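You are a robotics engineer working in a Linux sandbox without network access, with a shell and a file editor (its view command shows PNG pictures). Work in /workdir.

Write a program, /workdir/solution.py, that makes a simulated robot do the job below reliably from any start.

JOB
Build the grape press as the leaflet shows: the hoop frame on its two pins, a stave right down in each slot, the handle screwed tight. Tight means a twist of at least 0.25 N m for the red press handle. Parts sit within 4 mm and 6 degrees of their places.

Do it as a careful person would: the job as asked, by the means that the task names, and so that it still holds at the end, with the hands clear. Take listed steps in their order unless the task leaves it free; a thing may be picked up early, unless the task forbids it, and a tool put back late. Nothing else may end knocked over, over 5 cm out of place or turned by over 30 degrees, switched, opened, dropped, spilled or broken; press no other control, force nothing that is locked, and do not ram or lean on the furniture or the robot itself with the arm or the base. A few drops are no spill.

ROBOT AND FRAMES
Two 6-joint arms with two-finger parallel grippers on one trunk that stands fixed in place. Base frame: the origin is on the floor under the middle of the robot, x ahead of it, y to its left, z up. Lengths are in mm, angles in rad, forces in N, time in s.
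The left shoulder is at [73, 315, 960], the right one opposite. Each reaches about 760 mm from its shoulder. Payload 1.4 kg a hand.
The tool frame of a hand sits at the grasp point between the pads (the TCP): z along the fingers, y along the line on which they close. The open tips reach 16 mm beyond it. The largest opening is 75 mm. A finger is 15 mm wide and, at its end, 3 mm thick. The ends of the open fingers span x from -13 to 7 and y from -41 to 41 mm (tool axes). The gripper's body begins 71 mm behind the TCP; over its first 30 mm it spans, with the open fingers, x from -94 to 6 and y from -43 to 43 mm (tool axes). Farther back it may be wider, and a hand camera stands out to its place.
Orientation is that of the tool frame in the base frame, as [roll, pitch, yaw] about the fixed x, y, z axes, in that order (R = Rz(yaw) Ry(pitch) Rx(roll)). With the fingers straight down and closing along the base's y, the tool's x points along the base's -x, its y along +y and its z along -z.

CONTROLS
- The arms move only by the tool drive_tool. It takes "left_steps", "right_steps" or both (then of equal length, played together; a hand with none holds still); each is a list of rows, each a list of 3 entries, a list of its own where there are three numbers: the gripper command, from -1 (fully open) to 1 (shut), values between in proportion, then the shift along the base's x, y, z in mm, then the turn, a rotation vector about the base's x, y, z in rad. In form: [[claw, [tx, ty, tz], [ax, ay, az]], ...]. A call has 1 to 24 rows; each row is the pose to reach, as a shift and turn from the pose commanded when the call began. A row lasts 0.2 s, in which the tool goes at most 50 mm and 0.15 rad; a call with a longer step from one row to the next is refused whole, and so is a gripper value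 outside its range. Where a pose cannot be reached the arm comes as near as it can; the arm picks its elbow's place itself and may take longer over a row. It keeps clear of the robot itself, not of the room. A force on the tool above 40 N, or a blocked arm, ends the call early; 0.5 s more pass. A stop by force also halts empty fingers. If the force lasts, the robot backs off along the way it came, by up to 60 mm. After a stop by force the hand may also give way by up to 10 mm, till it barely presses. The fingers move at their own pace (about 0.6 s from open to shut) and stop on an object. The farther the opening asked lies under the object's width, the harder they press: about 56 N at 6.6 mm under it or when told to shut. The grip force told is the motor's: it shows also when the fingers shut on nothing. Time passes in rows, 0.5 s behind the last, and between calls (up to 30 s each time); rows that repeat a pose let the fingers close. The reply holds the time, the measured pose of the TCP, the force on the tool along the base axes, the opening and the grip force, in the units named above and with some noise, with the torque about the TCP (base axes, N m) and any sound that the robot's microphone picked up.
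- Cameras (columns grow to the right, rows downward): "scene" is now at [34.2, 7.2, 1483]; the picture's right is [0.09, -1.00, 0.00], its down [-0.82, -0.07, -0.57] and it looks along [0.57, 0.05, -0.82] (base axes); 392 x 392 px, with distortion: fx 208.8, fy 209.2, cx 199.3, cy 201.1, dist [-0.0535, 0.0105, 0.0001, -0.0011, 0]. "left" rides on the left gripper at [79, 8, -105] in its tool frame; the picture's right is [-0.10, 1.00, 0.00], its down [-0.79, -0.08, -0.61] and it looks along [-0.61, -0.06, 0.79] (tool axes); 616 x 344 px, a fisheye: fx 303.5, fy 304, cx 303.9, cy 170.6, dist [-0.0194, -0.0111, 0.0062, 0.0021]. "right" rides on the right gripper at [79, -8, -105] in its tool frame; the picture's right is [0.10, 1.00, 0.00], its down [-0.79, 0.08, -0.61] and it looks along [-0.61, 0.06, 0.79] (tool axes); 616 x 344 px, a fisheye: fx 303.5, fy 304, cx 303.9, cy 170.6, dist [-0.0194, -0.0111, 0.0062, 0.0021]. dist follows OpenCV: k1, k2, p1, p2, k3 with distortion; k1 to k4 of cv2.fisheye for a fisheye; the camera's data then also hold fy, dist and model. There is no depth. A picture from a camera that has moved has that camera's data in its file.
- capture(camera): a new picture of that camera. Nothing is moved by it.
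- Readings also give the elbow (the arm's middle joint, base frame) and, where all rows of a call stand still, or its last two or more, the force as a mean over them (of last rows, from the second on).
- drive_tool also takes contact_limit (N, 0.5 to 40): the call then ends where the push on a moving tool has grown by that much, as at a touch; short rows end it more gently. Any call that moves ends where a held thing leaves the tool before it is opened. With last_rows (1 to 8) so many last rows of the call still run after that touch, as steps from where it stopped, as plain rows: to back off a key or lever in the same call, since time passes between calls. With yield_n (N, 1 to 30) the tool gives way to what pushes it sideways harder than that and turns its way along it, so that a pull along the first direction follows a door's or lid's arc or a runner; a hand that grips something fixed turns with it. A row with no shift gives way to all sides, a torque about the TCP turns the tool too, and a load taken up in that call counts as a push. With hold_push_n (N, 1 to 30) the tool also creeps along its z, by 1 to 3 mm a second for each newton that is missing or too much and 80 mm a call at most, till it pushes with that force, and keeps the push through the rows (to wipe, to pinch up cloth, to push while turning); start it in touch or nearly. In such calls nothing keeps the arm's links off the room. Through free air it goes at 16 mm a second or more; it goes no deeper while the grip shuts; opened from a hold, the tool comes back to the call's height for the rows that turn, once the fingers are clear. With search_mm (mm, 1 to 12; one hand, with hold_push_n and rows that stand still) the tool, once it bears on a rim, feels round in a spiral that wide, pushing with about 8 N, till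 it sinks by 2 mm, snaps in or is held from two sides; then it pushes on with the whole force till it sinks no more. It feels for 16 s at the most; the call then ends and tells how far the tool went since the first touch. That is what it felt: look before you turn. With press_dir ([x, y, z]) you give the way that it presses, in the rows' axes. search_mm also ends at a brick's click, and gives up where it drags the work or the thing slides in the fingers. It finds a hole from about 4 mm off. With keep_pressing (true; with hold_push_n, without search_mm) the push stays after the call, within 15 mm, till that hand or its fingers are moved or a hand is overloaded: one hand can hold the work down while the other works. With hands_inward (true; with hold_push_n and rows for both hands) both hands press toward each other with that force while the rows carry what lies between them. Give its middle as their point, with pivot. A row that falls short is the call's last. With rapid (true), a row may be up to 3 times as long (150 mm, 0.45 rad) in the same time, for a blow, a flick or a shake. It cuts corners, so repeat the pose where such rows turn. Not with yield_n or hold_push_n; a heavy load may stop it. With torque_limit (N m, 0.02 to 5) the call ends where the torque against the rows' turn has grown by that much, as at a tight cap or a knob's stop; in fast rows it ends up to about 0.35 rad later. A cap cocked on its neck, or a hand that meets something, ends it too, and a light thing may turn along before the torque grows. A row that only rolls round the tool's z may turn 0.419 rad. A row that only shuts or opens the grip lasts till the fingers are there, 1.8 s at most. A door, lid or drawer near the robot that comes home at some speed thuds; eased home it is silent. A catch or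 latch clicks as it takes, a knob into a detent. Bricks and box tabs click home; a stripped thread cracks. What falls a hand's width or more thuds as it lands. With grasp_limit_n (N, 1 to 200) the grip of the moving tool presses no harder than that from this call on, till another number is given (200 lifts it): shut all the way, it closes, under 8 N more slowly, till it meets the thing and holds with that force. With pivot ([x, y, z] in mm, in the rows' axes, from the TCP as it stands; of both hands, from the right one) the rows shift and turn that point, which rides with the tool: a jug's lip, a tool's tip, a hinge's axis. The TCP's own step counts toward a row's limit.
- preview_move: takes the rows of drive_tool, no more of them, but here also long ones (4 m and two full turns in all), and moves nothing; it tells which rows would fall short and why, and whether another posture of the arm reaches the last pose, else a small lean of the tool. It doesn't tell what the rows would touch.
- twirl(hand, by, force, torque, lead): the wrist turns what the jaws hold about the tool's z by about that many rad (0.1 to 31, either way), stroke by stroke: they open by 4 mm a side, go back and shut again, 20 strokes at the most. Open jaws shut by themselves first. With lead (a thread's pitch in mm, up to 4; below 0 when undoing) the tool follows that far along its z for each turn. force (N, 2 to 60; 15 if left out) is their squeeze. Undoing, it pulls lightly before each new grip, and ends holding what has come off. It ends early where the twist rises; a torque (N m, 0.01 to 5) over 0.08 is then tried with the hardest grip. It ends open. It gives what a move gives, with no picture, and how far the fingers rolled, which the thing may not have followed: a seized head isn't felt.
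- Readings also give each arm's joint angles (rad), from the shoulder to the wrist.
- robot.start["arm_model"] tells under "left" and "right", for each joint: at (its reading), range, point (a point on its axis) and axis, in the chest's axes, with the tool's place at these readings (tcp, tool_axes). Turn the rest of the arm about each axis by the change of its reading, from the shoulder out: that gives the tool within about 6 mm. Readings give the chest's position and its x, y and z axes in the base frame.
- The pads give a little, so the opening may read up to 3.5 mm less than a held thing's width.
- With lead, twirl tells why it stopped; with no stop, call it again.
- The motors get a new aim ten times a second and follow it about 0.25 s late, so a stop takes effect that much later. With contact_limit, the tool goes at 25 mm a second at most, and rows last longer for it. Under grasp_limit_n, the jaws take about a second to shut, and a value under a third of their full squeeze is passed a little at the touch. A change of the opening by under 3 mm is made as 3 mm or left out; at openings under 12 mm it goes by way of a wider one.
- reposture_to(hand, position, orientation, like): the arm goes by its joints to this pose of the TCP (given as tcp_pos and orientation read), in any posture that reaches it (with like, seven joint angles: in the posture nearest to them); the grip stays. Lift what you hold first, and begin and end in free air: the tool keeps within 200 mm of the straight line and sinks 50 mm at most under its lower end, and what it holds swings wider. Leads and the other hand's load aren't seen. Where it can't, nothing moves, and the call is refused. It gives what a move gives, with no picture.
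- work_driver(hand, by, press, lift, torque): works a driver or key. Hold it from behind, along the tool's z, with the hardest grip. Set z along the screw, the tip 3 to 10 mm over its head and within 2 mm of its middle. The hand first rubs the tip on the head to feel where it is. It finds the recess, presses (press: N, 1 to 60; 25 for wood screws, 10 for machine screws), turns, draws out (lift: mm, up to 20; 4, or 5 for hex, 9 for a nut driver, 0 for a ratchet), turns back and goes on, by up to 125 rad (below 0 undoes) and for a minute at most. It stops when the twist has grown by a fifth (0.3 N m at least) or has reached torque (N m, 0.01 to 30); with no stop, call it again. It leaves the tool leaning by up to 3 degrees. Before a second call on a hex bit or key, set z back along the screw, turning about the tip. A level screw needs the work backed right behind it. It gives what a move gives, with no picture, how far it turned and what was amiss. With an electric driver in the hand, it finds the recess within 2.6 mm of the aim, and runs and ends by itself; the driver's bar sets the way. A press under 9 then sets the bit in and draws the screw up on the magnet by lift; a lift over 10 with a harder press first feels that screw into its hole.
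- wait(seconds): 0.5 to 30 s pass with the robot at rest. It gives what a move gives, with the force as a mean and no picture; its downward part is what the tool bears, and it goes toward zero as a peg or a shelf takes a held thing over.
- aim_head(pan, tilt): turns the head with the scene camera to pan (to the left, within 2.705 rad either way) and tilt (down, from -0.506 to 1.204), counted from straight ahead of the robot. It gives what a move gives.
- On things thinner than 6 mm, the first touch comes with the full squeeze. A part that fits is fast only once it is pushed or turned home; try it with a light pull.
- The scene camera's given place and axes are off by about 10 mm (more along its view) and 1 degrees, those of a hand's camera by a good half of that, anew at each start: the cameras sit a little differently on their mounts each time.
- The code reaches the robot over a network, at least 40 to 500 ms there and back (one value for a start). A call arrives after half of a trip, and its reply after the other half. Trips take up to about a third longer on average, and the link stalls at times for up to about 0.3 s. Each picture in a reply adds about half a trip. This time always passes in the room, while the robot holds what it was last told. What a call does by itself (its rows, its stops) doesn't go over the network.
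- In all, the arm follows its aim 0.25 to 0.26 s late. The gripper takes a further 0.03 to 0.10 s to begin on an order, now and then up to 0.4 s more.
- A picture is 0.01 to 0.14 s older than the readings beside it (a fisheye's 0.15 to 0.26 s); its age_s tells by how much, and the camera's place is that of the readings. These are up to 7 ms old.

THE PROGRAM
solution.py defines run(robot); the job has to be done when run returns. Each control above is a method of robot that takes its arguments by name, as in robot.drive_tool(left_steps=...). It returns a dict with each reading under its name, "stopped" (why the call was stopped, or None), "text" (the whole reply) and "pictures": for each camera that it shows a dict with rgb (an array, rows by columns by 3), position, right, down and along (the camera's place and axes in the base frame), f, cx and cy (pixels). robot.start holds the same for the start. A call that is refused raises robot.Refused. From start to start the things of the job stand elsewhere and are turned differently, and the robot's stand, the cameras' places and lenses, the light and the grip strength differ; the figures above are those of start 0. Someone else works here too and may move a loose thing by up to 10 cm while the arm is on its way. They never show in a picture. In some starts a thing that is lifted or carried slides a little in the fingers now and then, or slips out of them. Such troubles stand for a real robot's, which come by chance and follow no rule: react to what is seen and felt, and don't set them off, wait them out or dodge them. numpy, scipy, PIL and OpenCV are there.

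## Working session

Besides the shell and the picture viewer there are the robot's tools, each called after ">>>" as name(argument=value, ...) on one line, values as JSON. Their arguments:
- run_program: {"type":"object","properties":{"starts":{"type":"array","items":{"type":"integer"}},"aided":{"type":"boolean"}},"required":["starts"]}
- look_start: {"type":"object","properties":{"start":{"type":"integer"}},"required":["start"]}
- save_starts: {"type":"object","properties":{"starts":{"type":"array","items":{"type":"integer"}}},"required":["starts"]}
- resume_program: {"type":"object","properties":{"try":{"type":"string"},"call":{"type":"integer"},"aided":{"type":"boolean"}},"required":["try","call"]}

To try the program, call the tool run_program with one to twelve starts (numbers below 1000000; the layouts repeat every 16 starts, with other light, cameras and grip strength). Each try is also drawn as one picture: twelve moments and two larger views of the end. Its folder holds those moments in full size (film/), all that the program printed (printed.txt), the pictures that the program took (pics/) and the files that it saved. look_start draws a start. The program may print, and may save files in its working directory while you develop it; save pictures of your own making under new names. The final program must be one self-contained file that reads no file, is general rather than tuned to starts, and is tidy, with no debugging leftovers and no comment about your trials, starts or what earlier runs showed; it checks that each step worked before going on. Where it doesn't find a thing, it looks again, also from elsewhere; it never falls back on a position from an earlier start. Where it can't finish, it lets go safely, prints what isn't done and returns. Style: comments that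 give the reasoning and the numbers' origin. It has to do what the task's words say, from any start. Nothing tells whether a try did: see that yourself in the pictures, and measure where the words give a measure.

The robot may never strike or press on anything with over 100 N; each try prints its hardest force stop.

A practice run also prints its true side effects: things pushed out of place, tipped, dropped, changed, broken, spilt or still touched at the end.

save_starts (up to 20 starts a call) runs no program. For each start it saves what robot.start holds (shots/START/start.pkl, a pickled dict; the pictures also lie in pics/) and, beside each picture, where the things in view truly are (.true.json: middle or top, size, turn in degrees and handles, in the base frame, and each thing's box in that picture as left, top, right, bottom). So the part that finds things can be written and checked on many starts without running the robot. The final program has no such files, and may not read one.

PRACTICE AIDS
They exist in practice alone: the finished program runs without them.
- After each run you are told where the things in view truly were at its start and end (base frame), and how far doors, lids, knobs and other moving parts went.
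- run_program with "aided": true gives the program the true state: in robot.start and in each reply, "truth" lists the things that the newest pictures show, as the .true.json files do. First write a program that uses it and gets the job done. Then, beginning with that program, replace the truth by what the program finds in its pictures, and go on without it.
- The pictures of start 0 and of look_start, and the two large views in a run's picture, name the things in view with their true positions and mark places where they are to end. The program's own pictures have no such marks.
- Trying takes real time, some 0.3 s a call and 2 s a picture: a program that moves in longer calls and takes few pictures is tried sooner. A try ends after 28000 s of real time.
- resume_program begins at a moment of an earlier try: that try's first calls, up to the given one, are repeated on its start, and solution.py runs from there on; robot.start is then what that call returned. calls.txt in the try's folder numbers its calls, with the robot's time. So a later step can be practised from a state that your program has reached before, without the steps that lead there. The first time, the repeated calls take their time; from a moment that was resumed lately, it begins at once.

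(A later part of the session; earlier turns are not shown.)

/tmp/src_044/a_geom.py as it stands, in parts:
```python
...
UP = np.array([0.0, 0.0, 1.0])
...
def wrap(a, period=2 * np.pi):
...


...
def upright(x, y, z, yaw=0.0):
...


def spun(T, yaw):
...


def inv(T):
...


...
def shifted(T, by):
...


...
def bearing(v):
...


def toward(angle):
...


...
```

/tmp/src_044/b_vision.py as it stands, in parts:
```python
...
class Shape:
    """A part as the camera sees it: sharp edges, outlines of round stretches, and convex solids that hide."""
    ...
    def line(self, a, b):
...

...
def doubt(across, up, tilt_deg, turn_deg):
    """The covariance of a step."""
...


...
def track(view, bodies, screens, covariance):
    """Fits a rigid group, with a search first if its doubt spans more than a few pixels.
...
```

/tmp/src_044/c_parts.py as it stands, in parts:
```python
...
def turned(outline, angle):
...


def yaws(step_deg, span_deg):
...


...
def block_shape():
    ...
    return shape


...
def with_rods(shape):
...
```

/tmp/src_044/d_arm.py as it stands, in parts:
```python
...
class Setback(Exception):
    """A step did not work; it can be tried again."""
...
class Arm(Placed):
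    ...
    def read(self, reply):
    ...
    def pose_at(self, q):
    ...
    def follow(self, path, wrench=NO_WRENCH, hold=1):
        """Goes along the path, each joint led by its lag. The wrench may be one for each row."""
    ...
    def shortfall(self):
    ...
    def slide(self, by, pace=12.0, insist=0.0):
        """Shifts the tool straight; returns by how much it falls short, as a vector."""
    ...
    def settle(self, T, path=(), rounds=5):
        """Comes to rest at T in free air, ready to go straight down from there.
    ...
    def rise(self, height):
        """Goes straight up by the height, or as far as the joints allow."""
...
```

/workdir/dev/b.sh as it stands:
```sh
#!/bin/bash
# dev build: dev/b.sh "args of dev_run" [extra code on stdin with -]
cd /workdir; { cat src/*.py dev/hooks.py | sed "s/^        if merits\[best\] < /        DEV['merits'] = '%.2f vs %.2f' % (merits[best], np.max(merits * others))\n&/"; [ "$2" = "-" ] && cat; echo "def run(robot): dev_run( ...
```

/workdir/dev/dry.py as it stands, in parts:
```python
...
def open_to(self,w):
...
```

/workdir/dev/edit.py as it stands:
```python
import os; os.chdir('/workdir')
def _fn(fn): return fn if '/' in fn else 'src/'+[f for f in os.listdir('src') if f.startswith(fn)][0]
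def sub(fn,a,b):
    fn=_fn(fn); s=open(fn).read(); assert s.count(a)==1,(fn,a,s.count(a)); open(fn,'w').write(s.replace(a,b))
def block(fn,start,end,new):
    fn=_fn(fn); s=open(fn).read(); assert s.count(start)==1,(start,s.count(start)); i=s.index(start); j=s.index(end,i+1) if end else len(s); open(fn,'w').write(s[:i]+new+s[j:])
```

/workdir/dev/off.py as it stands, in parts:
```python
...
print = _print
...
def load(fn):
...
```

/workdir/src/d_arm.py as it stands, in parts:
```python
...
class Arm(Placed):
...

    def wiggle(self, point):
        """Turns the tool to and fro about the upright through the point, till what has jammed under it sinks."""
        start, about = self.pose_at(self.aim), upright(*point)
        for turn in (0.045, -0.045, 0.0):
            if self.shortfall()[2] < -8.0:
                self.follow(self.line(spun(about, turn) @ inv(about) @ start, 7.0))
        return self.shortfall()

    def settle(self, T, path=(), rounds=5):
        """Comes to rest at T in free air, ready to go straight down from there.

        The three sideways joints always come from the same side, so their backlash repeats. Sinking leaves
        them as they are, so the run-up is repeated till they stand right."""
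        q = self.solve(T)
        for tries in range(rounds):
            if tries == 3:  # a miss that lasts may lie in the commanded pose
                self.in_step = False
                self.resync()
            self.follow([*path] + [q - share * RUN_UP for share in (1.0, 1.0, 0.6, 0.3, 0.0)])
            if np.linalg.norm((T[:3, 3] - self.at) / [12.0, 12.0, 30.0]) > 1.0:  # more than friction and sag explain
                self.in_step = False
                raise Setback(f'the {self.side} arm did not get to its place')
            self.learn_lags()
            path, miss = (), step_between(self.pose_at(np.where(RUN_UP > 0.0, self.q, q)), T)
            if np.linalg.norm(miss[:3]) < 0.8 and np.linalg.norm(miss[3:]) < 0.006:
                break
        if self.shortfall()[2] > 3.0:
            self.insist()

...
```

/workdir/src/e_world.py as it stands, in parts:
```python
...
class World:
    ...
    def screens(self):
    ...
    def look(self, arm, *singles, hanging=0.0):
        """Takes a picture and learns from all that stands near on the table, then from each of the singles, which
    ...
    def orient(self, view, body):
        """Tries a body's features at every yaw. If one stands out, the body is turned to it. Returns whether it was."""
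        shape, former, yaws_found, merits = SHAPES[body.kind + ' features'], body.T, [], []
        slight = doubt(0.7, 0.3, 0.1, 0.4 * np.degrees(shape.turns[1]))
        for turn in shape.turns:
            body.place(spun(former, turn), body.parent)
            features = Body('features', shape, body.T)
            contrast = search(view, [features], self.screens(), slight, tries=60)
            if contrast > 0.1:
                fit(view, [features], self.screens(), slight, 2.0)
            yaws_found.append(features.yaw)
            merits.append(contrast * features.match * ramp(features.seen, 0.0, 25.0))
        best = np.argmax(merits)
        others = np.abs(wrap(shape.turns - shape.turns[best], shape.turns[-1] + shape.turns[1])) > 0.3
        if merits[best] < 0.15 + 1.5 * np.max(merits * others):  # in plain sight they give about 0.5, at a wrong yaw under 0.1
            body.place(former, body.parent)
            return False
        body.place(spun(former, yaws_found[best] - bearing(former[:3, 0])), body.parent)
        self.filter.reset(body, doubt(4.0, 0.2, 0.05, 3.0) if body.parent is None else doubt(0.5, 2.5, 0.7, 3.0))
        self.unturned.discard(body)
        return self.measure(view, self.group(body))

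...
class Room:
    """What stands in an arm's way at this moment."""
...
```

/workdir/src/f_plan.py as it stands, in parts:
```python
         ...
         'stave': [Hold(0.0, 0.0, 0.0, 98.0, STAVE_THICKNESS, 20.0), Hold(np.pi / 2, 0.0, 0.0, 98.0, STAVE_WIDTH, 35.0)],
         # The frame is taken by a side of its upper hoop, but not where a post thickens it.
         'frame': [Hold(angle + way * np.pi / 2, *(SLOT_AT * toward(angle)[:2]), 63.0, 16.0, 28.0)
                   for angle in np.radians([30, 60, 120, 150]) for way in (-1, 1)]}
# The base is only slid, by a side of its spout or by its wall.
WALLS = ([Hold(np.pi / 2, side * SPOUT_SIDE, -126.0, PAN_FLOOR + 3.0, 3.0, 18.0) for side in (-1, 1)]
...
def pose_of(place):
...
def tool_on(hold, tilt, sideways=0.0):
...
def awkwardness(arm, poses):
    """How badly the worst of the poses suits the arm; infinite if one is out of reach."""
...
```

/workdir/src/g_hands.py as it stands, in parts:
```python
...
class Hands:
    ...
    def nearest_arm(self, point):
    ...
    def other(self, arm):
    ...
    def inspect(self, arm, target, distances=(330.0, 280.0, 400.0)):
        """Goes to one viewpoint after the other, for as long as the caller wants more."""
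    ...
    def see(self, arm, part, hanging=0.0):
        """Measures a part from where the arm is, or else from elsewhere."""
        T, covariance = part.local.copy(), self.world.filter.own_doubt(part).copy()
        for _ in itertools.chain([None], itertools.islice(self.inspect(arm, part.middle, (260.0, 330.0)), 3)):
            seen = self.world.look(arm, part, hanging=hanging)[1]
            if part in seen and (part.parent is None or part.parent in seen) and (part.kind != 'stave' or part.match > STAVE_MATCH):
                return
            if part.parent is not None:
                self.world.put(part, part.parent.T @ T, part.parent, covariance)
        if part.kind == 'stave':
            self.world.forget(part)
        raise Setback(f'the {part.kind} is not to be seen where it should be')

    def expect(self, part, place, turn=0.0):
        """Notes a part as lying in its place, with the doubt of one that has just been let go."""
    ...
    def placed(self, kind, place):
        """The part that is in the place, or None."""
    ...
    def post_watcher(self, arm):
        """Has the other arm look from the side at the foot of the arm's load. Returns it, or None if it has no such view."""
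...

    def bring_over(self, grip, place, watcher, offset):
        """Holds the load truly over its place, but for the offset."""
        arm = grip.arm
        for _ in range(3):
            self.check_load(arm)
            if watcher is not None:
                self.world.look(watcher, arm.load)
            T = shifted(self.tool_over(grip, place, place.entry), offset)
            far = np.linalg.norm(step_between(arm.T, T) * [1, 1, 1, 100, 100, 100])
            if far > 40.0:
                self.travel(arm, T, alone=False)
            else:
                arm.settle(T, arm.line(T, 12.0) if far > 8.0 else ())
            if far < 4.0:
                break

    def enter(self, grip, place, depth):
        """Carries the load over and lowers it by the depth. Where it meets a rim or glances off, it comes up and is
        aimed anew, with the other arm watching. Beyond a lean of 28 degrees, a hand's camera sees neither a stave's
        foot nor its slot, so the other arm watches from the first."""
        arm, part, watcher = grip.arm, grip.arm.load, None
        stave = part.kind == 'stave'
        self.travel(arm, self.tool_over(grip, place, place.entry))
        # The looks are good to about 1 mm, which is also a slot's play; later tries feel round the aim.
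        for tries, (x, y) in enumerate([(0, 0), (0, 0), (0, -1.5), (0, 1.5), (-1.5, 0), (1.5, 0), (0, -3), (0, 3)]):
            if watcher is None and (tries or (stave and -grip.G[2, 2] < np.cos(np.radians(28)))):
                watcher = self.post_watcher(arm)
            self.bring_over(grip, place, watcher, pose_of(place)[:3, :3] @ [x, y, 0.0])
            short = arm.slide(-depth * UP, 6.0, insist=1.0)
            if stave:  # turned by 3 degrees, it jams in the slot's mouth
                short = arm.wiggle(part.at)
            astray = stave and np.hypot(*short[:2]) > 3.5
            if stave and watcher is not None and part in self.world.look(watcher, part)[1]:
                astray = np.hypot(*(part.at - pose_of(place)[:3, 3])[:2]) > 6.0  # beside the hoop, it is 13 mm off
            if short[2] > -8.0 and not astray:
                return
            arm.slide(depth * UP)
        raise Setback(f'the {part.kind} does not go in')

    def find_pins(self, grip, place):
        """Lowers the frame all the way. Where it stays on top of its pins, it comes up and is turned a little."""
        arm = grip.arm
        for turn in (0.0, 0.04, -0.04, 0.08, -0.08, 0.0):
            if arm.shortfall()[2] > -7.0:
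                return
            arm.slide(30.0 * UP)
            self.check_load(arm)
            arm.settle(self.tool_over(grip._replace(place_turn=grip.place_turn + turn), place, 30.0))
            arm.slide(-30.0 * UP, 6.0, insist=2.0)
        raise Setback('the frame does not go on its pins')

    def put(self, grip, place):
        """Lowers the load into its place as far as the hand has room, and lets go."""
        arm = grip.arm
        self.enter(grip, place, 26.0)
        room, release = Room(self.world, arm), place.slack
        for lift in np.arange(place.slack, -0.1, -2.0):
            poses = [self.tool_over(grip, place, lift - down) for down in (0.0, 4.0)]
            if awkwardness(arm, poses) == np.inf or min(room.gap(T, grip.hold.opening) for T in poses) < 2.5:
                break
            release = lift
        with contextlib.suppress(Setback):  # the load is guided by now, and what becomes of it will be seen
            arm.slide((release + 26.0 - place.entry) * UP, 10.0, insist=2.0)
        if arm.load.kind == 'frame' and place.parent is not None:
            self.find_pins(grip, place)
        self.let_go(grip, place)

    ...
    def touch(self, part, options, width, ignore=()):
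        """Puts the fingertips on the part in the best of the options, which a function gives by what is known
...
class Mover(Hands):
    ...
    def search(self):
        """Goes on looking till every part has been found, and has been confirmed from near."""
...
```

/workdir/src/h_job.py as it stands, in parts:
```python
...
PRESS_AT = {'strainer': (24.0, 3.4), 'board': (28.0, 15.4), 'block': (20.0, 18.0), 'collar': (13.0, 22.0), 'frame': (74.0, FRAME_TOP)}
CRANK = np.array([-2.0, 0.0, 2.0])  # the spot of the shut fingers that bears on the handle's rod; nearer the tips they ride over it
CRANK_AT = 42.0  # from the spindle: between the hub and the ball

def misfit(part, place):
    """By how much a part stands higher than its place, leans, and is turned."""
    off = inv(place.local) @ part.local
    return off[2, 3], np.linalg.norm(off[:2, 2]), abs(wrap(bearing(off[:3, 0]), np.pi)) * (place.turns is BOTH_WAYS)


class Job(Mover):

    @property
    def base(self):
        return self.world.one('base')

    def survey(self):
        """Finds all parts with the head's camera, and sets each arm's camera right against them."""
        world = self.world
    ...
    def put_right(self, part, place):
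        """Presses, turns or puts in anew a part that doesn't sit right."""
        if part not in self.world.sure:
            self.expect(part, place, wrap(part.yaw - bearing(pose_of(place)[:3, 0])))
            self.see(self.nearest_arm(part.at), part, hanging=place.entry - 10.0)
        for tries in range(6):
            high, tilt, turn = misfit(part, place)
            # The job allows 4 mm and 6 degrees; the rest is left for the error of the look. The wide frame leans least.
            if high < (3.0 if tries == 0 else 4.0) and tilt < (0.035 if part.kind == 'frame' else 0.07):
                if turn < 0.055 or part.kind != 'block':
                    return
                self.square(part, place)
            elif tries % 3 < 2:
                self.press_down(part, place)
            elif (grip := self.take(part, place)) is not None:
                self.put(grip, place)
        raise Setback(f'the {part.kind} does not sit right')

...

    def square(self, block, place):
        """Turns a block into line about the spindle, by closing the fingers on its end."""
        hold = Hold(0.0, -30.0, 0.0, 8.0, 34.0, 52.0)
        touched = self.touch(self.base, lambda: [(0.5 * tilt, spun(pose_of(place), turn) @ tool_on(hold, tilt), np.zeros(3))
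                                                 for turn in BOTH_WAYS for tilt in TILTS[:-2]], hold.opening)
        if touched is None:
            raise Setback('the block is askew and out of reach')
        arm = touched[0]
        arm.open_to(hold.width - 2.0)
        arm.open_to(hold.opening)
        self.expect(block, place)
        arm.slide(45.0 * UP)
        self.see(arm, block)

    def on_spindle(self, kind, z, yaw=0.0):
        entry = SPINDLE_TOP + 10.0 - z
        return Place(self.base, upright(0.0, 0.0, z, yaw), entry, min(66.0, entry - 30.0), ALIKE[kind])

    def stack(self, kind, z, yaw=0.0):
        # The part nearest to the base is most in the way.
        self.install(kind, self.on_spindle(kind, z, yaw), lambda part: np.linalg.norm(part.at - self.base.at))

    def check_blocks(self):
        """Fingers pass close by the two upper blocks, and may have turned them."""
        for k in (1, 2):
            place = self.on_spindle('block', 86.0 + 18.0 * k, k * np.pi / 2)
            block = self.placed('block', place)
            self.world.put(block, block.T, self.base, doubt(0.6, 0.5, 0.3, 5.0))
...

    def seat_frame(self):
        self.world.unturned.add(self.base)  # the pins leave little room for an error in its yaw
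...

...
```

View /workdir/dev/m.png

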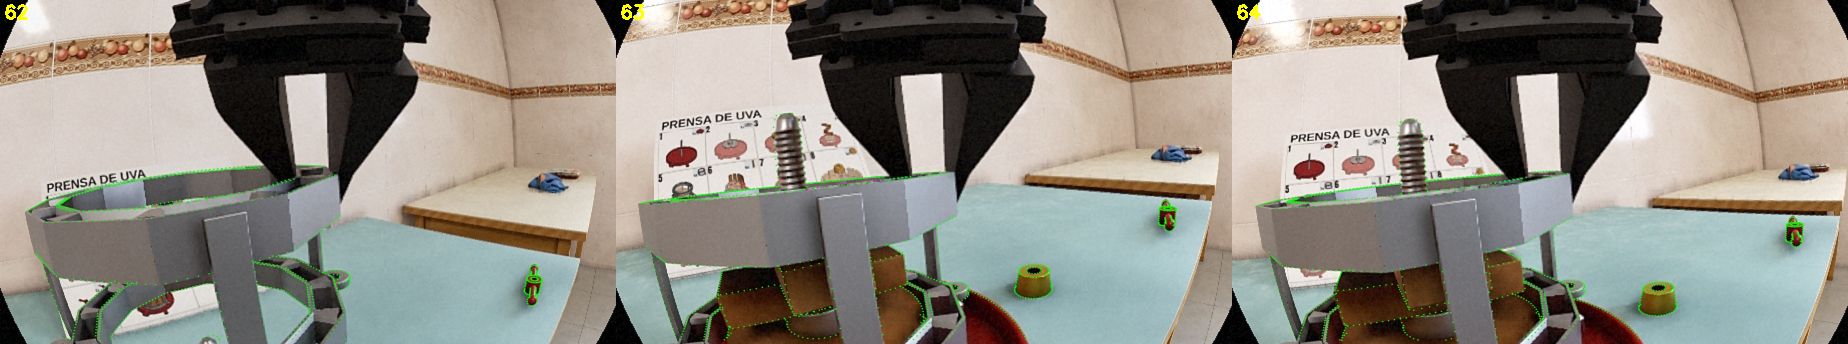

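```bash
cd /workdir && for d in runs/045_* runs/041_*; do awk '/===== 7/,/===== 8/' $d/log.txt | awk '/grip frame/{g=$0} /slide \[ 0.  0. 30/{n++} END{sub(/.*tilt/,"",g); sub(/turns.*/,"",g); printf "t%s:%d ", g,n}'; done; echo; awk '/===== 23/,/===== 24/' runs/045_start145/log.txt | grep -v settle | sed 's/lag \[.*//' | cut -c1-150 | sed -n '8,40p'; awk '/===== 24/,/PRINT/' runs/045_start138/log.txt | grep -v "settle\|push" | tail -19 | sed 's/lag \[.*//' | cut -c1-120
```

```text
t 42 :0 t 10 :0 t 47 :15 t 47 :0 t 42 :0 t 52 :0 t 47 :2 t 47 :0 t 52 :0 t 10 :0 t 37 :0 t 31 :0 t 42 :0 t 37 :0 t 42 :0 t 52 :0 t 18 :0 t 31 :0 t 42 :0 t:0 t 42 :0 t 42 :0 t 42 :0 t 42 :0 
1430.2 c729 look 178 right handl:0.77/82(1.4,0.6)
1441.4 c733 look 179 right base:0.66/582(1.2,0.1) rack:0.99/121(1.5,0.1) handl:0.56/82(0.1,0.2)
1448.4 c738   slide [ -0.  -0. -20.] short [ 0.   0.  -2.5] F [1.2, 0.4, 2.2] 
1455.0 c742   grip 47.0 -> 47.3 at [547.  117.8 935.9]
1456.6 c744 look 180 right rack:1.00/78(2.2,0.2) handl:0.62/144(1.5,7.9)
1456.6 c744 PRINT handle: the handle is not to be seen where it should be
1466.9 c748 look 181 scene rack:0.85/381(2.1,0.1) base:0.58/2406(0.4,0.1)
1466.9 c748 ===== 24 handle tight
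1317.2 c653   crank -91 lag 2 r 41 z 168.1 [2.4, -0.8, 3.1]
1318.9 c654   crank -117 lag 22 r 37 z 169.7 [5.3, -4.2, 0.6]
1318.9 c655 look 158 left base:0.54/750(1.7,0.0) handl:0.62/144(0.4,1.0)
1321.5 c656   crank -151 lag 32 r 26 z 184.7 [2.0, -3.1, 3.6]
1324.9 c658   slide [ 0.  0. 45.] short [-0.6  1.5  1.2] F [0.8, -0.5, -1.2] 
1324.9 c659   orient handle True -171 -> -144 0.40 vs 0.03 0.4s
1324.9 c659 look 159 left base:0.51/532(1.2,0.1) handl:0.73/150(0.5,0.8)
1331.2 c662   slide [ -0.  -0. -45.] short [ 0.4 -2.   2. ] F [0.9, -0.3, 0.1] 
1335.1 c664   crank 62 lag 6 r 38 z 165.2 [-4.3, 3.2, -1.6]
1336.4 c665   crank 62 lag -0 r 38 z 165.2 [-3.0, 3.5, 2.3]
1337.6 c666   crank 61 lag -1 r 38 z 165.6 [-4.3, 6.4, -0.4]
1338.9 c667   crank 60 lag -1 r 38 z 165.6 [-7.5, 8.4, 0.3]
1340.1 c668   crank 60 lag -0 r 37 z 165.8 [-6.4, 8.8, 0.0]
1341.4 c669   crank 59 lag -1 r 37 z 166.2 [-6.9, 9.1, -1.1]
1342.6 c670   crank 55 lag -3 r 37 z 165.7 [-7.1, 7.8, -0.4]
1343.9 c671   crank 50 lag -6 r 34 z 166.9 [-8.1, 9.0, -1.4]
1347.6 c673   slide [ 0.  0. 45.] short [-1.2  1.4 -0.1] F [-0.3, 0.5, -0.9] 
1347.6 c674   orient handle True 30 -> 31 0.36 vs 0.07 0.4s
1347.6 c674 look 160 left base:0.61/764(2.4,0.2) handl:0.77/157(0.9,1.2)
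```

```bash
cd /workdir && sed -n '1,20p;95,158p' src/c_parts.py; grep -n "^def \|^class \|    def " src/b_vision.py
```

```text
# ----------------------------------------------------------------------------------------------
# The parts and the hand
# ----------------------------------------------------------------------------------------------

PAN_RADIUS, PAN_FLOOR, PAN_RIM = 112.0, 34.0, 47.0  # the base's frame has x along the pins and the spout at -y
SPOUT_GAP, SPOUT_SIDE = 0.17, 15.0  # the wall is open by this angle either side of the spout; its sides stand at this x
SPINDLE_TOP, PIN_AT, PIN_TOP = 180.0, 91.6, 53.0
FRAME_INNER, FRAME_OUTER, FRAME_TOP, SLOT_AT = 60.0, 76.0, 84.0, 68.0  # a twelve-sided ring, a slot in each side
STAVE_WIDTH, STAVE_THICKNESS, STAVE_LENGTH = 26.0, 10.0, 115.0
HANDLE_HUB, HANDLE_ARM, HANDLE_ARM_Z = 15.6, 61.5, 16.0
POCKETS = [upright(42.0 * (i - 2.5), 52.0 * (j - 0.5), 5.0) for j in range(2) for i in range(6)]  # in the rack's frame
OPEN = 75.0
WEIGHTS = {'strainer': 1.0, 'board': 1.3, 'block': 0.4, 'frame': 4.0, 'stave': 0.2, 'collar': 1.4, 'handle': 1.2}


def rectangle(half_x, half_y, x=0.0, y=0.0):
    return np.array([[x - half_x, y - half_y], [x + half_x, y - half_y], [x + half_x, y + half_y], [x - half_x, y + half_y]])

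def block_shape():
    shape = Shape('wood', (2.0, 16.0), yaws(10, 180))
    shape.prism(rectangle(48.0, 17.0), 0.0, 18.0)
    shape.circle(7.7, 18.0)
    return shape


def collar_shape():
    shape = Shape('brass', (15.0, 3.0))
    shape.cone(20.0, 0.0, 15.6, 22.0)
    shape.circle(7.7, 22.0)
    return shape


def with_rods(shape):
    rod, ball = 5.5, 9.0
    for side in (-1, 1):
        root, neck, end = (np.array([side * r, 0.0, HANDLE_ARM_Z]) for r in (HANDLE_HUB, HANDLE_ARM - ball, HANDLE_ARM))
        shape.rounds.append((root, neck, rod, rod))
        shape.solid([p + rod * rot_x(a)[:, 1] for p in (root, end) for a in yaws(60, 360)])
        shape.balls.append((end, ball))
        shape.solid(end + 0.65 * ball * np.array(list(itertools.product((-1, 1), repeat=3))))
    return shape


def handle_shape():
    shape = with_rods(Shape('red', (HANDLE_ARM_Z, HANDLE_ARM_Z + 3.0), yaws(6, 180)))
    shape.cone(HANDLE_HUB, 0.0, HANDLE_HUB, 25.7)
    shape.circle(7.1, 25.7)
    return shape


def stave_shape():
    shape, bevel = Shape('wood'), 2.0
    rings = [np.c_[rectangle(STAVE_WIDTH / 2 - inset, STAVE_THICKNESS / 2 - inset), np.full(4, z)]
             for inset, z in ((bevel, 0.0), (0.0, bevel), (0.0, STAVE_LENGTH - bevel), (bevel, STAVE_LENGTH))]
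    shape.solid(np.concatenate(rings))
    for ring in rings:
        shape.loop(ring)
    for a, b in zip(rings[1], rings[2]):
        shape.line(a, b)
    return shape


def rack_shape():
    shape = Shape('iron', (5.0, 28.0), yaws(4, 180))
    shape.prism(rectangle(131.0, 45.3), 0.0, 30.0)
    return shape


def full_rack_shape():
    """The dark rack is best found by the block of staves that stand in it."""
    shape = Shape('wood', (105.0, 70.0), yaws(4, 180), crowded=True)
    shape.prism(rectangle(118.0, 31.0), 30.0, 120.0, edges=False)
    return shape


SHAPES = {'base': base_shape(), 'frame': frame_shape(), 'block': block_shape(), 'collar': collar_shape(),
          'strainer': disc_shape('steel', 3.4, 15.8, 22.0, 7.3), 'board': disc_shape('wood', 15.4, 20.0, 30.0, 7.7),
          'handle': handle_shape(), 'stave': stave_shape(), 'rack': rack_shape(), 'full rack': full_rack_shape(),
          # Most edges of the base, the frame and the handle fit at any yaw. These features tell the right one.
          'base features': with_spout(Shape('red', turns=yaws(4, 360))), 'frame features': with_lugs(Shape('iron', turns=yaws(5, 180))),
          'handle features': with_rods(Shape('red', turns=yaws(6, 180)))}

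7:class Placed:
10:    def place(self, T, parent=None):
15:    def T(self):
20:    def at(self):
24:    def yaw(self):
27:    def rides_on(self, other):
30:    def slopes(self):
34:    def correct(self, change):
38:class View(Placed):
41:    def __init__(self, pic, teal=None):
61:    def table_colour(self, known):
72:    def stuff_maps(self):
92:    def lens(self, X):
109:    def project(self, P):
112:    def rays(self, uv):
119:    def on_level(self, uv, z):
123:    def inside(self, uv, margin=3.0):
130:    def edge_strength(self, uv, normal):
139:def lookup(image, uv):
149:class Shape:
154:    def __init__(self, stuff, levels=None, turns=(0.0,), crowded=False):
161:    def line(self, a, b):
167:    def loop(self, corners):
171:    def circle(self, r, z, at=(0.0, 0.0), start=0.0, end=2 * np.pi):
177:    def solid(self, corners):
184:    def prism(self, outline, z0, z1, edges=True):
193:    def cone(self, r0, z0, r1, z1, at=(0.0, 0.0), rims=(True, True), hides=True):
204:    def edges_from(self, eye):
230:    def hides(self, eye, points, grow):
243:    def distance(self, points):
248:class Body(Placed):
251:    def __init__(self, kind, shape, T, parent=None):
256:    def middle(self):
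259:    def footprint(self):
262:    def outline(self, view):
269:def doubt(across, up, tilt_deg, turn_deg):
274:def carried(covariance, lever):
281:def visible_edges(view, body, screens):
299:def image_normals(view, T, points, tangents):
305:def pixel_slopes(view, P, normal, pivot):
312:def outlines(view, bodies, screens):
330:def search(view, bodies, screens, covariance, tries=1000):
358:def find_edges(view, uv, normal, reach):
373:def fit(view, bodies, screens, covariance, reach):
405:def track(view, bodies, screens, covariance):
418:def find(view, shape, screens, middle, radius, top, cell=4.0):
```

```bash
cd /workdir && python - <<'E'
exec(open('/workdir/dev/edit.py').read())
sub('f','''         # The frame is taken by a side of its upper hoop, but not where a post thickens it.
         'frame': [Hold(angle + way * np.pi / 2, *(SLOT_AT * toward(angle)[:2]), 63.0, 16.0, 28.0)
                   for angle in np.radians([30, 60, 120, 150]) for way in (-1, 1)]}
''','''         # The frame is taken by a side of its upper hoop; but not where a post thickens it, nor so that the inner
         # finger's back would come down on the top block.
         'frame': [Hold(heading, *(SLOT_AT * toward(angle)[:2]), 63.0, 16.0, 28.0)
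                   for angle, heading in np.radians([(30, -60), (60, -30), (60, 150), (120, 30), (120, 210), (150, 240)])]}
''')
block('d','    def wiggle(self, point):','    def settle(','''    def swing(self, point, turn):
        """Turns the tool about the upright through the point."""
        about = upright(*point)
        self.follow(self.line(spun(about, turn) @ inv(about) @ self.pose_at(self.aim), 7.0))

    def wiggle(self, point):
        """Swings to and fro till what has jammed under the tool sinks."""
        for turn in (0.045, -0.09, 0.045):
            if self.shortfall()[2] < -8.0:
                self.swing(point, turn)
        return self.shortfall()

''')
sub('g','''        aimed anew, with the other arm watching. Beyond a lean of 28 degrees, a hand's camera sees neither a stave's
        foot nor its slot, so the other arm watches from the first."""
        arm, part, watcher = grip.arm, grip.arm.load, None
        stave = part.kind == 'stave'
''','''        aimed anew, with the other arm watching. Returns that arm, if it does."""
        arm, part, watcher = grip.arm, grip.arm.load, None
        stave = part.kind == 'stave'
        # Beyond a lean of 28 degrees, a hand's camera sees neither a tall load's foot nor what is under it.
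        blind = part.kind in ('stave', 'frame') and place.parent is not None and -grip.G[2, 2] < np.cos(np.radians(28))
''')
sub('g',"(tries or (stave and -grip.G[2, 2] < np.cos(np.radians(28)))):","(tries or blind):")
sub('g','''            if short[2] > -8.0 and not astray:
                return
''','''            if short[2] > -8.0 and not astray:
                return watcher
''')
block('g','    def find_pins(','    def put(self','''    def find_pins(self, grip, place, watcher):
        """Lowers the frame all the way. Where it stays on top of its pins, it comes up, is aimed anew and turned a little."""
        arm = grip.arm
        for turn in (0.0, 0.0, 0.04, -0.04, 0.08, -0.08):
            if arm.shortfall()[2] < -7.0:
                arm.slide(30.0 * UP)
                watcher = watcher or self.post_watcher(arm)
                self.bring_over(grip._replace(place_turn=grip.place_turn + turn), place._replace(entry=30.0), watcher)
                arm.slide(-30.0 * UP, 6.0, insist=2.0)
        if arm.shortfall()[2] < -7.0:
            raise Setback('the frame does not go on its pins')

''')
sub('g',"        self.enter(grip, place, 26.0)\n","        watcher = self.enter(grip, place, 26.0)\n")
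sub('g',"            self.find_pins(grip, place)\n","            self.find_pins(grip, place, watcher)\n")
sub('g',"def bring_over(self, grip, place, watcher, offset):","def bring_over(self, grip, place, watcher, offset=(0.0, 0.0, 0.0)):")
sub('g','''        for _ in itertools.chain([None], itertools.islice(self.inspect(arm, part.middle, (260.0, 330.0)), 3)):
            seen = self.world.look(arm, part, hanging=hanging)[1]
''','''        elsewhere = (looker for looker in (arm, self.other(arm)) for _ in self.inspect(looker, part.middle, (260.0, 330.0)))
        for looker in itertools.chain([arm], itertools.islice(elsewhere, 3)):
            seen = self.world.look(looker, part, hanging=hanging)[1]
''')
sub('c','''          'handle features': with_rods(Shape('red', turns=yaws(6, 180)))}
''','''          'handle features': with_rods(Shape('red', turns=yaws(6, 180))), 'block features': block_shape()}
''')
block('h','def misfit(','class Job(','''def misfit(part, place):
    """By how much a part stands higher than its place, leans, and is turned."""
    off = inv(place.local) @ part.local
    return off[2, 3], np.linalg.norm(off[:2, 2]), wrap(bearing(off[:3, 0]), np.pi)


''')
sub('h',"                if turn < 0.055 or part.kind != 'block':","                if abs(turn) < ASKEW or part.kind != 'block':")
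sub('h','''CRANK = np''','''ASKEW = 0.055  # the job allows 6 degrees; the rest is left for the error of the look
CRANK = np''')
sub('h',"# The job allows 4 mm and 6 degrees; the rest is left for the error of the look. The wide frame leans least.","# Again somewhat less than the job allows. The wide frame leans least.")
block('h','    def square(self','    def on_spindle(','''    def square(self, block, place):
        """Turns a block about the spindle into its place, by its end. The closing fingers alone take out 0.06 rad."""
        holds = [Hold(0.0, x, 0.0, 8.0, 34.0, 46.0) for x in (-30.0, 27.0)]
        off = misfit(block, place)[2]
        rest = off - np.clip(off, -0.06, 0.06)
        touched = self.touch(self.base, lambda: [(0.5 * tilt, spun(pose_of(place), turn + rest) @ tool_on(hold, tilt), np.zeros(3))
                                                 for hold in holds for turn in BOTH_WAYS for tilt in TILTS[:-2]], holds[0].opening)
        if touched is None:
            raise Setback('the block is askew and out of reach')
        arm = touched[0]
        arm.open_to(holds[0].width - 2.0)
        arm.swing(self.base.at, -rest)
        arm.open_to(holds[0].opening)
        for carried_along in self.world.all('block'):
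            if carried_along.parent is self.base and carried_along.at[2] > block.at[2]:
                self.world.put(carried_along, spun(carried_along.T, -off), self.base, doubt(0.6, 0.5, 0.3, 5.0))
        self.expect(block, place)
        arm.rise(SPINDLE_TOP - 15.0 - place.local[2, 3])
        self.see(arm, block)

''')
block('h','    def check_blocks(','    def seat_frame(','''    def turn_of(self, place):
        """Looks by how much the block in the place has been turned out of it."""
        block, arm = self.placed('block', place), self.nearest_arm(self.base.at)
        self.world.put(block, spun(pose_of(place), misfit(block, place)[2]), self.base, doubt(0.6, 0.5, 0.3, 5.0))
        try:
            self.see(arm, block)
        except Setback:
            self.world.unturned.add(block)
            self.see(arm, block)
        return misfit(block, place)[2]

    def check_blocks(self):
        """Fingers pass close by the two upper blocks and may turn them. With the middle one, the lowest may have gone along."""
        lowest, middle, top = (self.on_spindle('block', 86.0 + 18.0 * k, k * np.pi / 2)._replace(entry=0.0) for k in range(3))
        self.turn_of(top)
        if abs(self.turn_of(middle)) > 1.5 * ASKEW or self.placed('block', lowest) not in self.world.sure:
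            off = self.turn_of(lowest)
            if abs(off) > ASKEW:  # the fingers reach down to it only past a top block that is in line with it
                self.put_right(self.placed('block', top), top._replace(local=spun(top.local, off)))
                self.put_right(self.placed('block', lowest), lowest)
        for place in (middle, top):
            self.put_right(self.placed('block', place), place)

''')
E
grep -n "^def spun" -A3 src/a_geom.py; dev/b.sh "resume='/workdir/runs/045_start130/ck08.pkl', last=8"
```

```text
77:def spun(T, yaw):
78-    return T @ upright(0.0, 0.0, 0.0, yaw)
79-
80-
```

>>> resume_program(try="045_start130", call=222)

```text
start 130: the program ran to its end; ended at 750 s after 133 calls; force stops 0; side effects: none; picture: runs/047_start130/film.png
truly, at the start (base frame, mm): grape press base middle [494.0, 52.0, 830.0], turned -96.0 degrees; steel strainer middle [563.0, -190.0, 751.0], turned -117.0 degrees; round pressing board middle [544.0, -385.0, 755.0], turned 178.0 degrees; pressing block middle [306.0, 70.0, 749.0], turned -83.0 degrees; pressing block middle [443.0, -150.0, 749.0], turned -101.0 degrees; pressing block middle [308.0, -155.0, 749.0], turned -89.0 degrees; brass thrust collar middle [406.0, -384.0, 751.0], turned -57.0 degrees; slotted hoop frame middle [544.0, 310.0, 782.0], turned -98.0 degrees; oak stave middle [340.0, 461.0, 802.0], turned -92.0 degrees; oak stave middle [338.0, 419.0, 802.0], turned -92.0 degrees; oak stave middle [337.0, 377.0, 802.0], turned -92.0 degrees; oak stave middle [335.0, 335.0, 802.0], turned -92.0 degrees; oak stave middle [334.0, 293.0, 802.0], turned -92.0 degrees; oak stave middle [332.0, 251.0, 802.0], turned -92.0 degrees; oak stave middle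 [392.0, 459.0, 802.0], turned -92.0 degrees; oak stave middle [390.0, 417.0, 802.0], turned -92.0 degrees
truly, at the end (base frame, mm): grape press base middle [434.0, 41.0, 830.0], turned -96.0 degrees; steel strainer middle [444.0, 39.0, 785.0], turned -94.0 degrees; round pressing board middle [446.0, 39.0, 811.0], turned -109.0 degrees; pressing block middle [446.0, 39.0, 871.0], turned -94.0 degrees; pressing block middle [446.0, 39.0, 835.0], turned -68.0 degrees; pressing block middle [444.0, 39.0, 853.0], turned 26.0 degrees; brass thrust collar middle [406.0, -384.0, 751.0], turned -57.0 degrees; slotted hoop frame middle [445.0, 41.0, 816.0], turned -96.0 degrees; oak stave middle [340.0, 461.0, 802.0], turned -92.0 degrees; oak stave middle [338.0, 419.0, 802.0], turned -92.0 degrees; oak stave middle [337.0, 377.0, 802.0], turned -92.0 degrees; oak stave middle [335.0, 335.0, 802.0], turned -92.0 degrees; oak stave middle [334.0, 293.0, 802.0], turned -92.0 degrees; oak stave middle [332.0, 251.0, 802.0], turned -92.0 degrees; oak stave middle [392.0, 459.0, 802.0], turned -92.0 degrees; oak stave middle [390.0, 417.0, 802.0], turned -92.0 degrees
blocks in line: the block is not to be seen where it should be
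blocks in line: the block is not to be seen where it should be
blocks in line: the block is not to be seen where it should be
blocks in line: the block is not to be seen where it should be
blocks in line: the block is not to be seen where it should be
blocks in line: the block is not to be seen where it should be
ments): job.withdraw(); raise RuntimeError('gave up ' + name)
                                                               ^^^^^^^^^^^^^^^^^^^^^^^^^^^^^^^^^^^^^
RuntimeError: gave up blocks in line
```

```bash
cd /workdir && grep -v settle runs/047_start130/log.txt | sed 's/hand:.*handl[^ ]*//' | cut -c1-130 | head -24; sed -n '330,357p' src/b_vision.py; sed -n '130,138p' src/b_vision.py
```

```text
   0.0 c222 ===== 8 blocks in line
   0.0 c222 MISFIT block high 0.3 tilt 0.4 turn -0.2 xy [-0.5  0. ]
   0.0 c223 look 52 left base:0.63/1054(0.1,0.0) rack:0.76/1612(0.4,0.0) handl:0.72/153(0.3,0.0) bloc:0.77>>0.88/151(2.9,2.4)
   0.0 c223 MISFIT block high 2.8 tilt 2.1 turn 0.9 xy [0.  0.5]
   0.0 c223 MISFIT block high 1.2 tilt 0.3 turn 1.0 xy [ 0.4 -0.3]
   0.0 c224 look 53 left base:0.72/1103(0.1,0.0) rack:0.75/1612(0.1,0.0) handl:0.72/153(0.1,0.0) !bloc:0.12/109(0.0,0.0)
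 469.2 c228 look 54 left  !bloc:0.20/85(0.0,0.0)
 473.4 c230 look 55 left  !bloc:0.11/93(0.0,0.0)
 478.8 c232 look 56 left  coll:0.82/88(0.5,0.1) !bloc:0.29/77(0.0,0.0)
 478.8 c233   orient block False -5 -> -5 0.17 vs 0.11 0.4s
 478.8 c233 look 57 left  coll:0.83/88(0.2,0.0)
 484.3 c235   orient block False -5 -> -5 0.14 vs 0.13 0.4s
 484.3 c235 look 58 left 
 488.8 c237   orient block False -5 -> -5 0.22 vs 0.17 0.4s
 488.8 c237 look 59 left 
 494.4 c239   orient block False -5 -> -5 0.18 vs 0.08 0.4s
 494.4 c239 look 60 left  coll:0.81/88(0.4,0.1)
 494.4 c239 PRINT blocks in line: the block is not to be seen where it should be
 503.9 c243 look 61 scene rack:0.70/1845(0.2,0.0) base:0.68/1614(0.0,0.0) handl:0.88/151(0.0,0.0) coll:0.86/90(0.1,0.0)
 503.9 c243 MISFIT block high 3.0 tilt 2.1 turn 1.0 xy [-0.   0.6]
 503.9 c244 look 62 left hand:0.96/100(0.0,0.0) rack:0.82/870(2.1,0.2) !bloc:0.00/0(0.0,0.0)
 512.9 c247 look 63 left  bloc:0.86/152(0.8,0.3)
 512.9 c247 MISFIT block high 0.0 tilt 0.2 turn 0.8 xy [ 0.2 -0.5]
 512.9 c247 MISFIT block high 0.0 tilt 0.0 turn 1.0 xy [ 0. -0.]
def search(view, bodies, screens, covariance, tries=1000):
    """Coarse step before fit: shifts the first body (the others ride on it) within its doubt so that each
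    outline has its material inside and not outside. Returns that contrast, up to 1."""
    rng = np.random.default_rng(0)
    found = outlines(view, bodies, screens)
    if len(found) < 8:
        return 0.0
    stuffs, P, normal = (np.array(column) for column in zip(*found[::len(found) // 160 + 1]))
    pivot, root = bodies[0].at, np.linalg.cholesky(covariance)
    best, width = np.zeros((1, 6)), 1.0
    for gap in (4.0, 3.0, 2.0, 1.5):
        draws = best[rng.integers(len(best), size=tries)] + rng.normal(size=(tries, 6)) * width
        draws[:len(best)] = best
        steps = draws @ root.T
        turns = Rotation.from_rotvec(steps[:, 3:]).as_matrix()
        uv = view.project((P - pivot) @ turns.transpose(0, 2, 1) + pivot + steps[:, None, :3])
        contrast = np.zeros(tries)
        for stuff in sorted(set(stuffs)):
            own = stuffs == stuff
            blurred = cv2.GaussianBlur(view.stuff[stuff], (0, 0), 0.6 * gap)
            at, out = uv[:, own], gap * normal[own]
            contrast += np.sum(lookup(blurred, at - out) - lookup(blurred, at + out), 1) / len(P)
        order = np.argsort(0.003 * np.sum(draws ** 2, 1) - contrast)
        best, width = draws[order[:12]], width * 0.35
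    bodies[0].step = bodies[0].step + steps[order[0]]
    return float(contrast[order[0]])


    def edge_strength(self, uv, normal):
        """Change of tone across the normals at the pixels, less a share of the change along them."""
        gx, gy = lookup(self.gx, uv), lookup(self.gy, uv)
        nx, ny = normal[..., :1], normal[..., 1:]
        across = np.linalg.norm(gx * nx + gy * ny, axis=-1)
        along = np.linalg.norm(gy * nx - gx * ny, axis=-1)
        return np.maximum(across - 0.7 * along, 0.0)
```

```bash
cd /workdir && python - <<'E'
exec(open('/workdir/dev/edit.py').read())
sub('e','''            contrast = search(view, [features], self.screens(), slight, tries=60)
            if contrast > 0.1:
                fit(view, [features], self.screens(), slight, 2.0)
''','''            # A block is wood on wood, so only its edges tell.
            contrast = (track(view, [features], self.screens(), slight)[0] if body.kind == 'block'
                        else search(view, [features], self.screens(), slight, tries=60))
            if contrast > 0.1:
                fit(view, [features], self.screens(), slight, 2.0)
''')
E
dev/b.sh "resume='/workdir/runs/045_start130/ck08.pkl', last=8" - <<'E'
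LEANS = LEANS[:2]
E
```

```text
(no output)
```

>>> resume_program(try="045_start130", call=222)

```text
start 130: the program ran to its end; ended at 567 s after 51 calls; force stops 0; side effects: none; picture: runs/048_start130/film.png
truly, at the start (base frame, mm): grape press base middle [494.0, 52.0, 830.0], turned -96.0 degrees; steel strainer middle [563.0, -190.0, 751.0], turned -117.0 degrees; round pressing board middle [544.0, -385.0, 755.0], turned 178.0 degrees; pressing block middle [306.0, 70.0, 749.0], turned -83.0 degrees; pressing block middle [443.0, -150.0, 749.0], turned -101.0 degrees; pressing block middle [308.0, -155.0, 749.0], turned -89.0 degrees; brass thrust collar middle [406.0, -384.0, 751.0], turned -57.0 degrees; slotted hoop frame middle [544.0, 310.0, 782.0], turned -98.0 degrees; oak stave middle [340.0, 461.0, 802.0], turned -92.0 degrees; oak stave middle [338.0, 419.0, 802.0], turned -92.0 degrees; oak stave middle [337.0, 377.0, 802.0], turned -92.0 degrees; oak stave middle [335.0, 335.0, 802.0], turned -92.0 degrees; oak stave middle [334.0, 293.0, 802.0], turned -92.0 degrees; oak stave middle [332.0, 251.0, 802.0], turned -92.0 degrees; oak stave middle [392.0, 459.0, 802.0], turned -92.0 degrees; oak stave middle [390.0, 417.0, 802.0], turned -92.0 degrees
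truly, at the end (base frame, mm): grape press base middle [434.0, 41.0, 830.0], turned -96.0 degrees; steel strainer middle [444.0, 39.0, 785.0], turned -94.0 degrees; round pressing board middle [446.0, 39.0, 811.0], turned -109.0 degrees; pressing block middle [446.0, 39.0, 871.0], turned -68.0 degrees; pressing block middle [446.0, 39.0, 835.0], turned -68.0 degrees; pressing block middle [443.0, 39.0, 853.0], turned 26.0 degrees; brass thrust collar middle [406.0, -384.0, 751.0], turned -57.0 degrees; slotted hoop frame middle [445.0, 41.0, 816.0], turned -96.0 degrees; oak stave middle [340.0, 461.0, 802.0], turned -92.0 degrees; oak stave middle [338.0, 419.0, 802.0], turned -92.0 degrees; oak stave middle [337.0, 377.0, 802.0], turned -92.0 degrees; oak stave middle [335.0, 335.0, 802.0], turned -92.0 degrees; oak stave middle [334.0, 293.0, 802.0], turned -92.0 degrees; oak stave middle [332.0, 251.0, 802.0], turned -92.0 degrees; oak stave middle [392.0, 459.0, 802.0], turned -92.0 degrees; oak stave middle [390.0, 417.0, 802.0], turned -92.0 degrees
blocks in line: the block is not to be seen where it should be
blocks in line: the block is askew and out of reach
ments): job.withdraw(); raise RuntimeError('gave up ' + name)
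                                                               ^^^^^^^^^^^^^^^^^^^^^^^^^^^^^^^^^^^^^
RuntimeError: gave up blocks in line
```

```bash
cd /workdir && grep -v "settle" runs/048_start130/log.txt | sed 's/hand:.*handl[^ ]*//;s/lag \[.*//' | cut -c1-130 | head -60
```

```text
   0.0 c222 ===== 8 blocks in line
   0.0 c222 MISFIT block high 0.3 tilt 0.4 turn -0.2 xy [-0.5  0. ]
   0.0 c223 look 52 left base:0.64/1057(0.1,0.0) rack:0.75/1613(0.1,0.0) handl:0.72/153(0.2,0.0) bloc:0.76>>0.88/151(2.9,2.4)
   0.0 c223 MISFIT block high 2.8 tilt 2.1 turn 0.9 xy [-0.   0.6]
   0.0 c223 MISFIT block high 1.2 tilt 0.3 turn 1.0 xy [ 0.4 -0.3]
   0.0 c224 look 53 left base:0.73/1104(0.0,0.0) rack:0.76/1613(0.1,0.0) handl:0.73/153(0.1,0.0) !bloc:0.14/109(0.0,0.0)
 469.2 c228 look 54 left  !bloc:0.12/84(0.0,0.0)
 473.5 c230 look 55 left  !bloc:0.35/98(0.0,0.0)
 478.9 c232 look 56 left  coll:0.75/88(1.8,0.3) !bloc:0.24/78(0.0,0.0)
 478.9 c233   orient block False -5 -> -5 0.66 vs 0.38 0.5s
 478.9 c233 look 57 left  coll:0.77/88(0.3,0.1)
 484.6 c235   orient block False -5 -> -5 0.59 vs 0.53 0.5s
 484.6 c235 look 58 left 
 489.3 c237   orient block False -5 -> -5 0.51 vs 0.45 0.5s
 489.3 c237 look 59 left 
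 495.1 c239   orient block False -5 -> -5 0.65 vs 0.44 0.6s
 495.1 c239 look 60 left  coll:0.81/88(0.4,0.1)
 495.1 c239 PRINT blocks in line: the block is not to be seen where it should be
 504.7 c243 look 61 scene rack:0.70/1845(0.2,0.0) base:0.68/1612(0.0,0.0) handl:0.87/151(0.1,0.0) coll:0.84/90(0.1,0.0)
 504.7 c243 MISFIT block high 3.0 tilt 2.1 turn 1.0 xy [-0.1  0.6]
 504.7 c244 look 62 left hand:0.96/100(0.0,0.0) rack:0.81/868(2.1,0.2) !bloc:0.00/0(0.0,0.0)
 513.9 c247 look 63 left  bloc:0.87/152(0.8,0.3)
 513.9 c247 MISFIT block high -0.0 tilt 0.2 turn 0.8 xy [ 0.2 -0.5]
 513.9 c247 MISFIT block high 0.0 tilt 0.0 turn 1.0 xy [0. 0.]
 513.9 c248   orient block True -4 -> 26 0.56 vs 0.23 0.6s
 513.9 c248 look 64 left  bloc:0.70>>0.87/82(2.7,1.7)
 513.9 c248 MISFIT block high -0.2 tilt 1.5 turn 31.4 xy [ 1.3 -2.3]
 513.9 c248 MISFIT block high 0.7 tilt 0.8 turn -1.8 xy [0.1 0.8]
 513.9 c249 look 65 left  !bloc:0.21/56(0.0,0.0)
 520.3 c251 look 66 left  coll:0.81/89(0.2,0.0) !bloc:0.20/65(0.0,0.0)
 524.7 c253 look 67 left  !bloc:0.14/36(0.0,0.0)
 530.1 c255 look 68 left  coll:0.81/88(0.2,0.0) !bloc:0.29/45(0.0,0.0)
 530.1 c256   orient block False -97 -> -97 0.44 vs 0.35 0.5s
 530.1 c256 look 69 left  coll:0.80/88(0.1,0.0)
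 536.0 c258   orient block True -97 -> -67 0.70 vs 0.26 0.6s
 536.0 c258 look 70 left  coll:0.76/89(0.1,0.0) bloc:0.84/55(1.4,0.3)
 536.0 c258 MISFIT block high -1.4 tilt 0.2 turn 28.1 xy [-0.1 -0.1]
 536.0 c258 MISFIT block high -0.0 tilt 0.2 turn -27.4 xy [ 0.2 -0.5]
 536.0 c258 MISFIT block high -0.0 tilt 0.2 turn -27.4 xy [ 0.2 -0.5]
 536.0 c258 touch ('left', array([438.4,  75.6, 887.3]), 'tilt 18', array([0., 0., 0.]))
 542.3 c260 look 71 left base:0.63>>0.69/881(2.1,0.7) handl:0.65/137(0.3,0.0)
 547.0 c262   slide [ -0.  -0. -45.] short [-0.  -0.8 -0.3] F [-1.1, 0.2, 0.0] 
 548.4 c263   grip 32.0 -> 33.5 at [438.   76.5 888.1]
 554.1 c265   grip 46.0 -> 45.5 at [423.6  72.7 888.5]
 555.7 c267 look 72 left base:0.60/703(2.6,0.2) handl:0.75>>0.82/62(1.4,0.3) bloc:0.91/120(1.4,1.0)
 555.7 c267 MISFIT block high 0.8 tilt 0.1 turn -0.9 xy [-0.  0.]
 555.7 c267 MISFIT block high -1.4 tilt 0.2 turn 28.1 xy [-0.1 -0.1]
 555.7 c267 MISFIT block high -1.4 tilt 0.2 turn 28.1 xy [-0.1 -0.1]
 555.7 c267 touch None
 555.7 c267 PRINT blocks in line: the block is askew and out of reach
 566.2 c270 Traceback (most recent call last):
  File "solution.py", line 2546, in dev_run
    if not job.attempt(name, step, arguments): job.withdraw(); raise RuntimeError('gave up ' + name)
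                                                               ^^^^^^^^^^^^^^^^^^^^^^^^^^^^^^^^^^^^^
RuntimeError: gave up blocks in line

 566.2 c270 ===== FAIL
```

```bash
cd /workdir && sed -n '373,416p' src/b_vision.py; cat > /tmp/q3.py <<'E'
import sys; sys.path.insert(0,'/workdir/dev')
import off; from off import *
job=load('runs/048_start130/fail.pkl'); job=job[0] if isinstance(job,tuple) else job
w=job.world; arm=w.arms[0]; room=Room(w,arm,ignore=w.arms); pl=job.on_spindle('block',86.0)
for x,tips,op in ((-30,8,46),(-28,12,44),(27,8,46),(28,12,44),(30,12,43)):
  for turn in BOTH_WAYS:
    print(x,tips,op,round(turn),' '.join('%.1f/%.1f'%(room.gap(T,op),awkwardness(arm,[T,shifted(T,45*UP)])) for t in (-.1,0,.08,.17,.3,.45,.6) for T in [spun(pose_of(pl),turn+np.radians(28))@tool_on(Hold(0,x,0,tips,34,op),t)]))
E
python /tmp/q3.py
```

```text
def fit(view, bodies, screens, covariance, reach):
    """Sets the first body's step so that the bodies' edges lie on the picture's; returns the covariance that remains.

    Each edge point weighs the edges near it by strength and closeness, in a window that narrows from
    reach px to about one."""
    anchor, prior = bodies[0], np.linalg.inv(covariance)
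    A = prior
    for window in ([reach] if reach > 3.5 else []) + [3.0, 2.0]:
        sights = [visible_edges(view, body, screens) for body in bodies]
        owner = np.concatenate([np.full(len(points), k) for k, (points, _) in enumerate(sights)])
        points, tangents = (np.concatenate([sight[k] @ body.T[:3, :3].T + (1 - k) * (body.at - anchor.at)
                                            for body, sight in zip(bodies, sights)]) @ anchor.T[:3, :3] for k in (0, 1))
        matched = np.zeros(len(points), bool)
        if len(points):
            uv, normal = image_normals(view, anchor.T, points, tangents)
            found, weight = find_edges(view, uv, normal, window)
            for sigma in np.geomspace(0.55 * window, max(0.6, 0.22 * window), 5):
                uv, J = pixel_slopes(view, apply(anchor.T, points), normal, anchor.at)
                gaps = np.sum((found - uv[:, None]) * normal[:, None], -1)
                w = weight * np.exp(-0.5 * (gaps / sigma) ** 2)
                gap = np.sum(w * gaps, 1) / (w.sum(1) + 1e-9)
                # Neighbouring points err alike: each counts as good to 1.2 px only, and less where there are many.
                trust = w.sum(1) / (w.sum(1) + 0.15) / 1.2 ** 2 / (1.0 + len(points) / 150.0)
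                A = prior + J.T @ (J * trust[:, None])
                anchor.step = anchor.step + np.linalg.solve(A, J.T @ (trust * gap) - prior @ anchor.step)
            matched = np.max(weight * (np.abs(gaps) < 1.0), 1) > 0.25
        for k, body in enumerate(bodies):
            body.seen = int(np.sum(owner == k))
            body.match = np.sum(matched[owner == k]) / max(body.seen, 1)
    return np.linalg.inv(A)


def track(view, bodies, screens, covariance):
    """Fits a rigid group, with a search first if its doubt spans more than a few pixels.
    Returns the share of its edge points that match, and the covariance that remains."""
    P, tangents = bodies[0].shape.edges_from(apply(inv(bodies[0].T), view.at))
    uv, normal = image_normals(view, bodies[0].T, P, tangents)
    J = pixel_slopes(view, apply(bodies[0].T, P), normal, bodies[0].at)[1][view.inside(uv)]
    blur = np.sqrt(np.sum((J @ covariance) * J) / max(len(J), 1))
    if blur > 2.5:
        search(view, bodies, screens, covariance)
    remaining = fit(view, bodies, screens, covariance, min(2.0 + 2.0 * blur, 6.0))
    return sum(body.match * body.seen for body in bodies) / max(sum(body.seen for body in bodies), 1), remaining

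-30 8 46 0 -10.6/inf -9.0/0.4 -6.4/0.1 -4.8/0.0 -2.0/0.0 0.6/0.0 2.1/0.1
-30 8 46 3 -10.6/inf -9.0/inf -6.0/inf -4.3/inf -1.6/inf 1.0/inf 2.7/inf
-28 12 44 0 -8.4/inf -5.1/0.5 -4.0/0.1 -3.5/0.0 -2.6/0.0 -1.4/0.0 0.1/0.1
-28 12 44 3 -8.4/inf -5.4/inf -3.5/inf -2.9/inf -1.9/inf -0.6/inf 0.8/inf
27 8 46 0 -0.4/inf 0.0/inf -1.3/inf -2.1/0.5 -8.7/0.0 -9.0/0.0 -6.9/0.0
27 8 46 3 -0.1/inf -0.7/inf -2.1/inf -2.4/inf -8.7/inf -9.0/inf -6.9/inf
28 12 44 0 0.8/inf 1.1/inf 0.4/inf -0.5/0.7 -6.1/0.0 -8.3/0.0 -6.8/0.0
28 12 44 3 0.9/inf 0.5/inf -0.4/inf -1.3/inf -6.1/inf -8.3/inf -6.8/inf
30 12 43 0 2.9/inf 3.1/inf 2.2/inf 1.5/0.8 -4.9/0.0 -9.5/0.0 -8.7/0.0
30 12 43 3 2.7/inf 2.3/inf 1.6/inf 0.8/inf -4.9/inf -9.5/inf -8.7/inf
```

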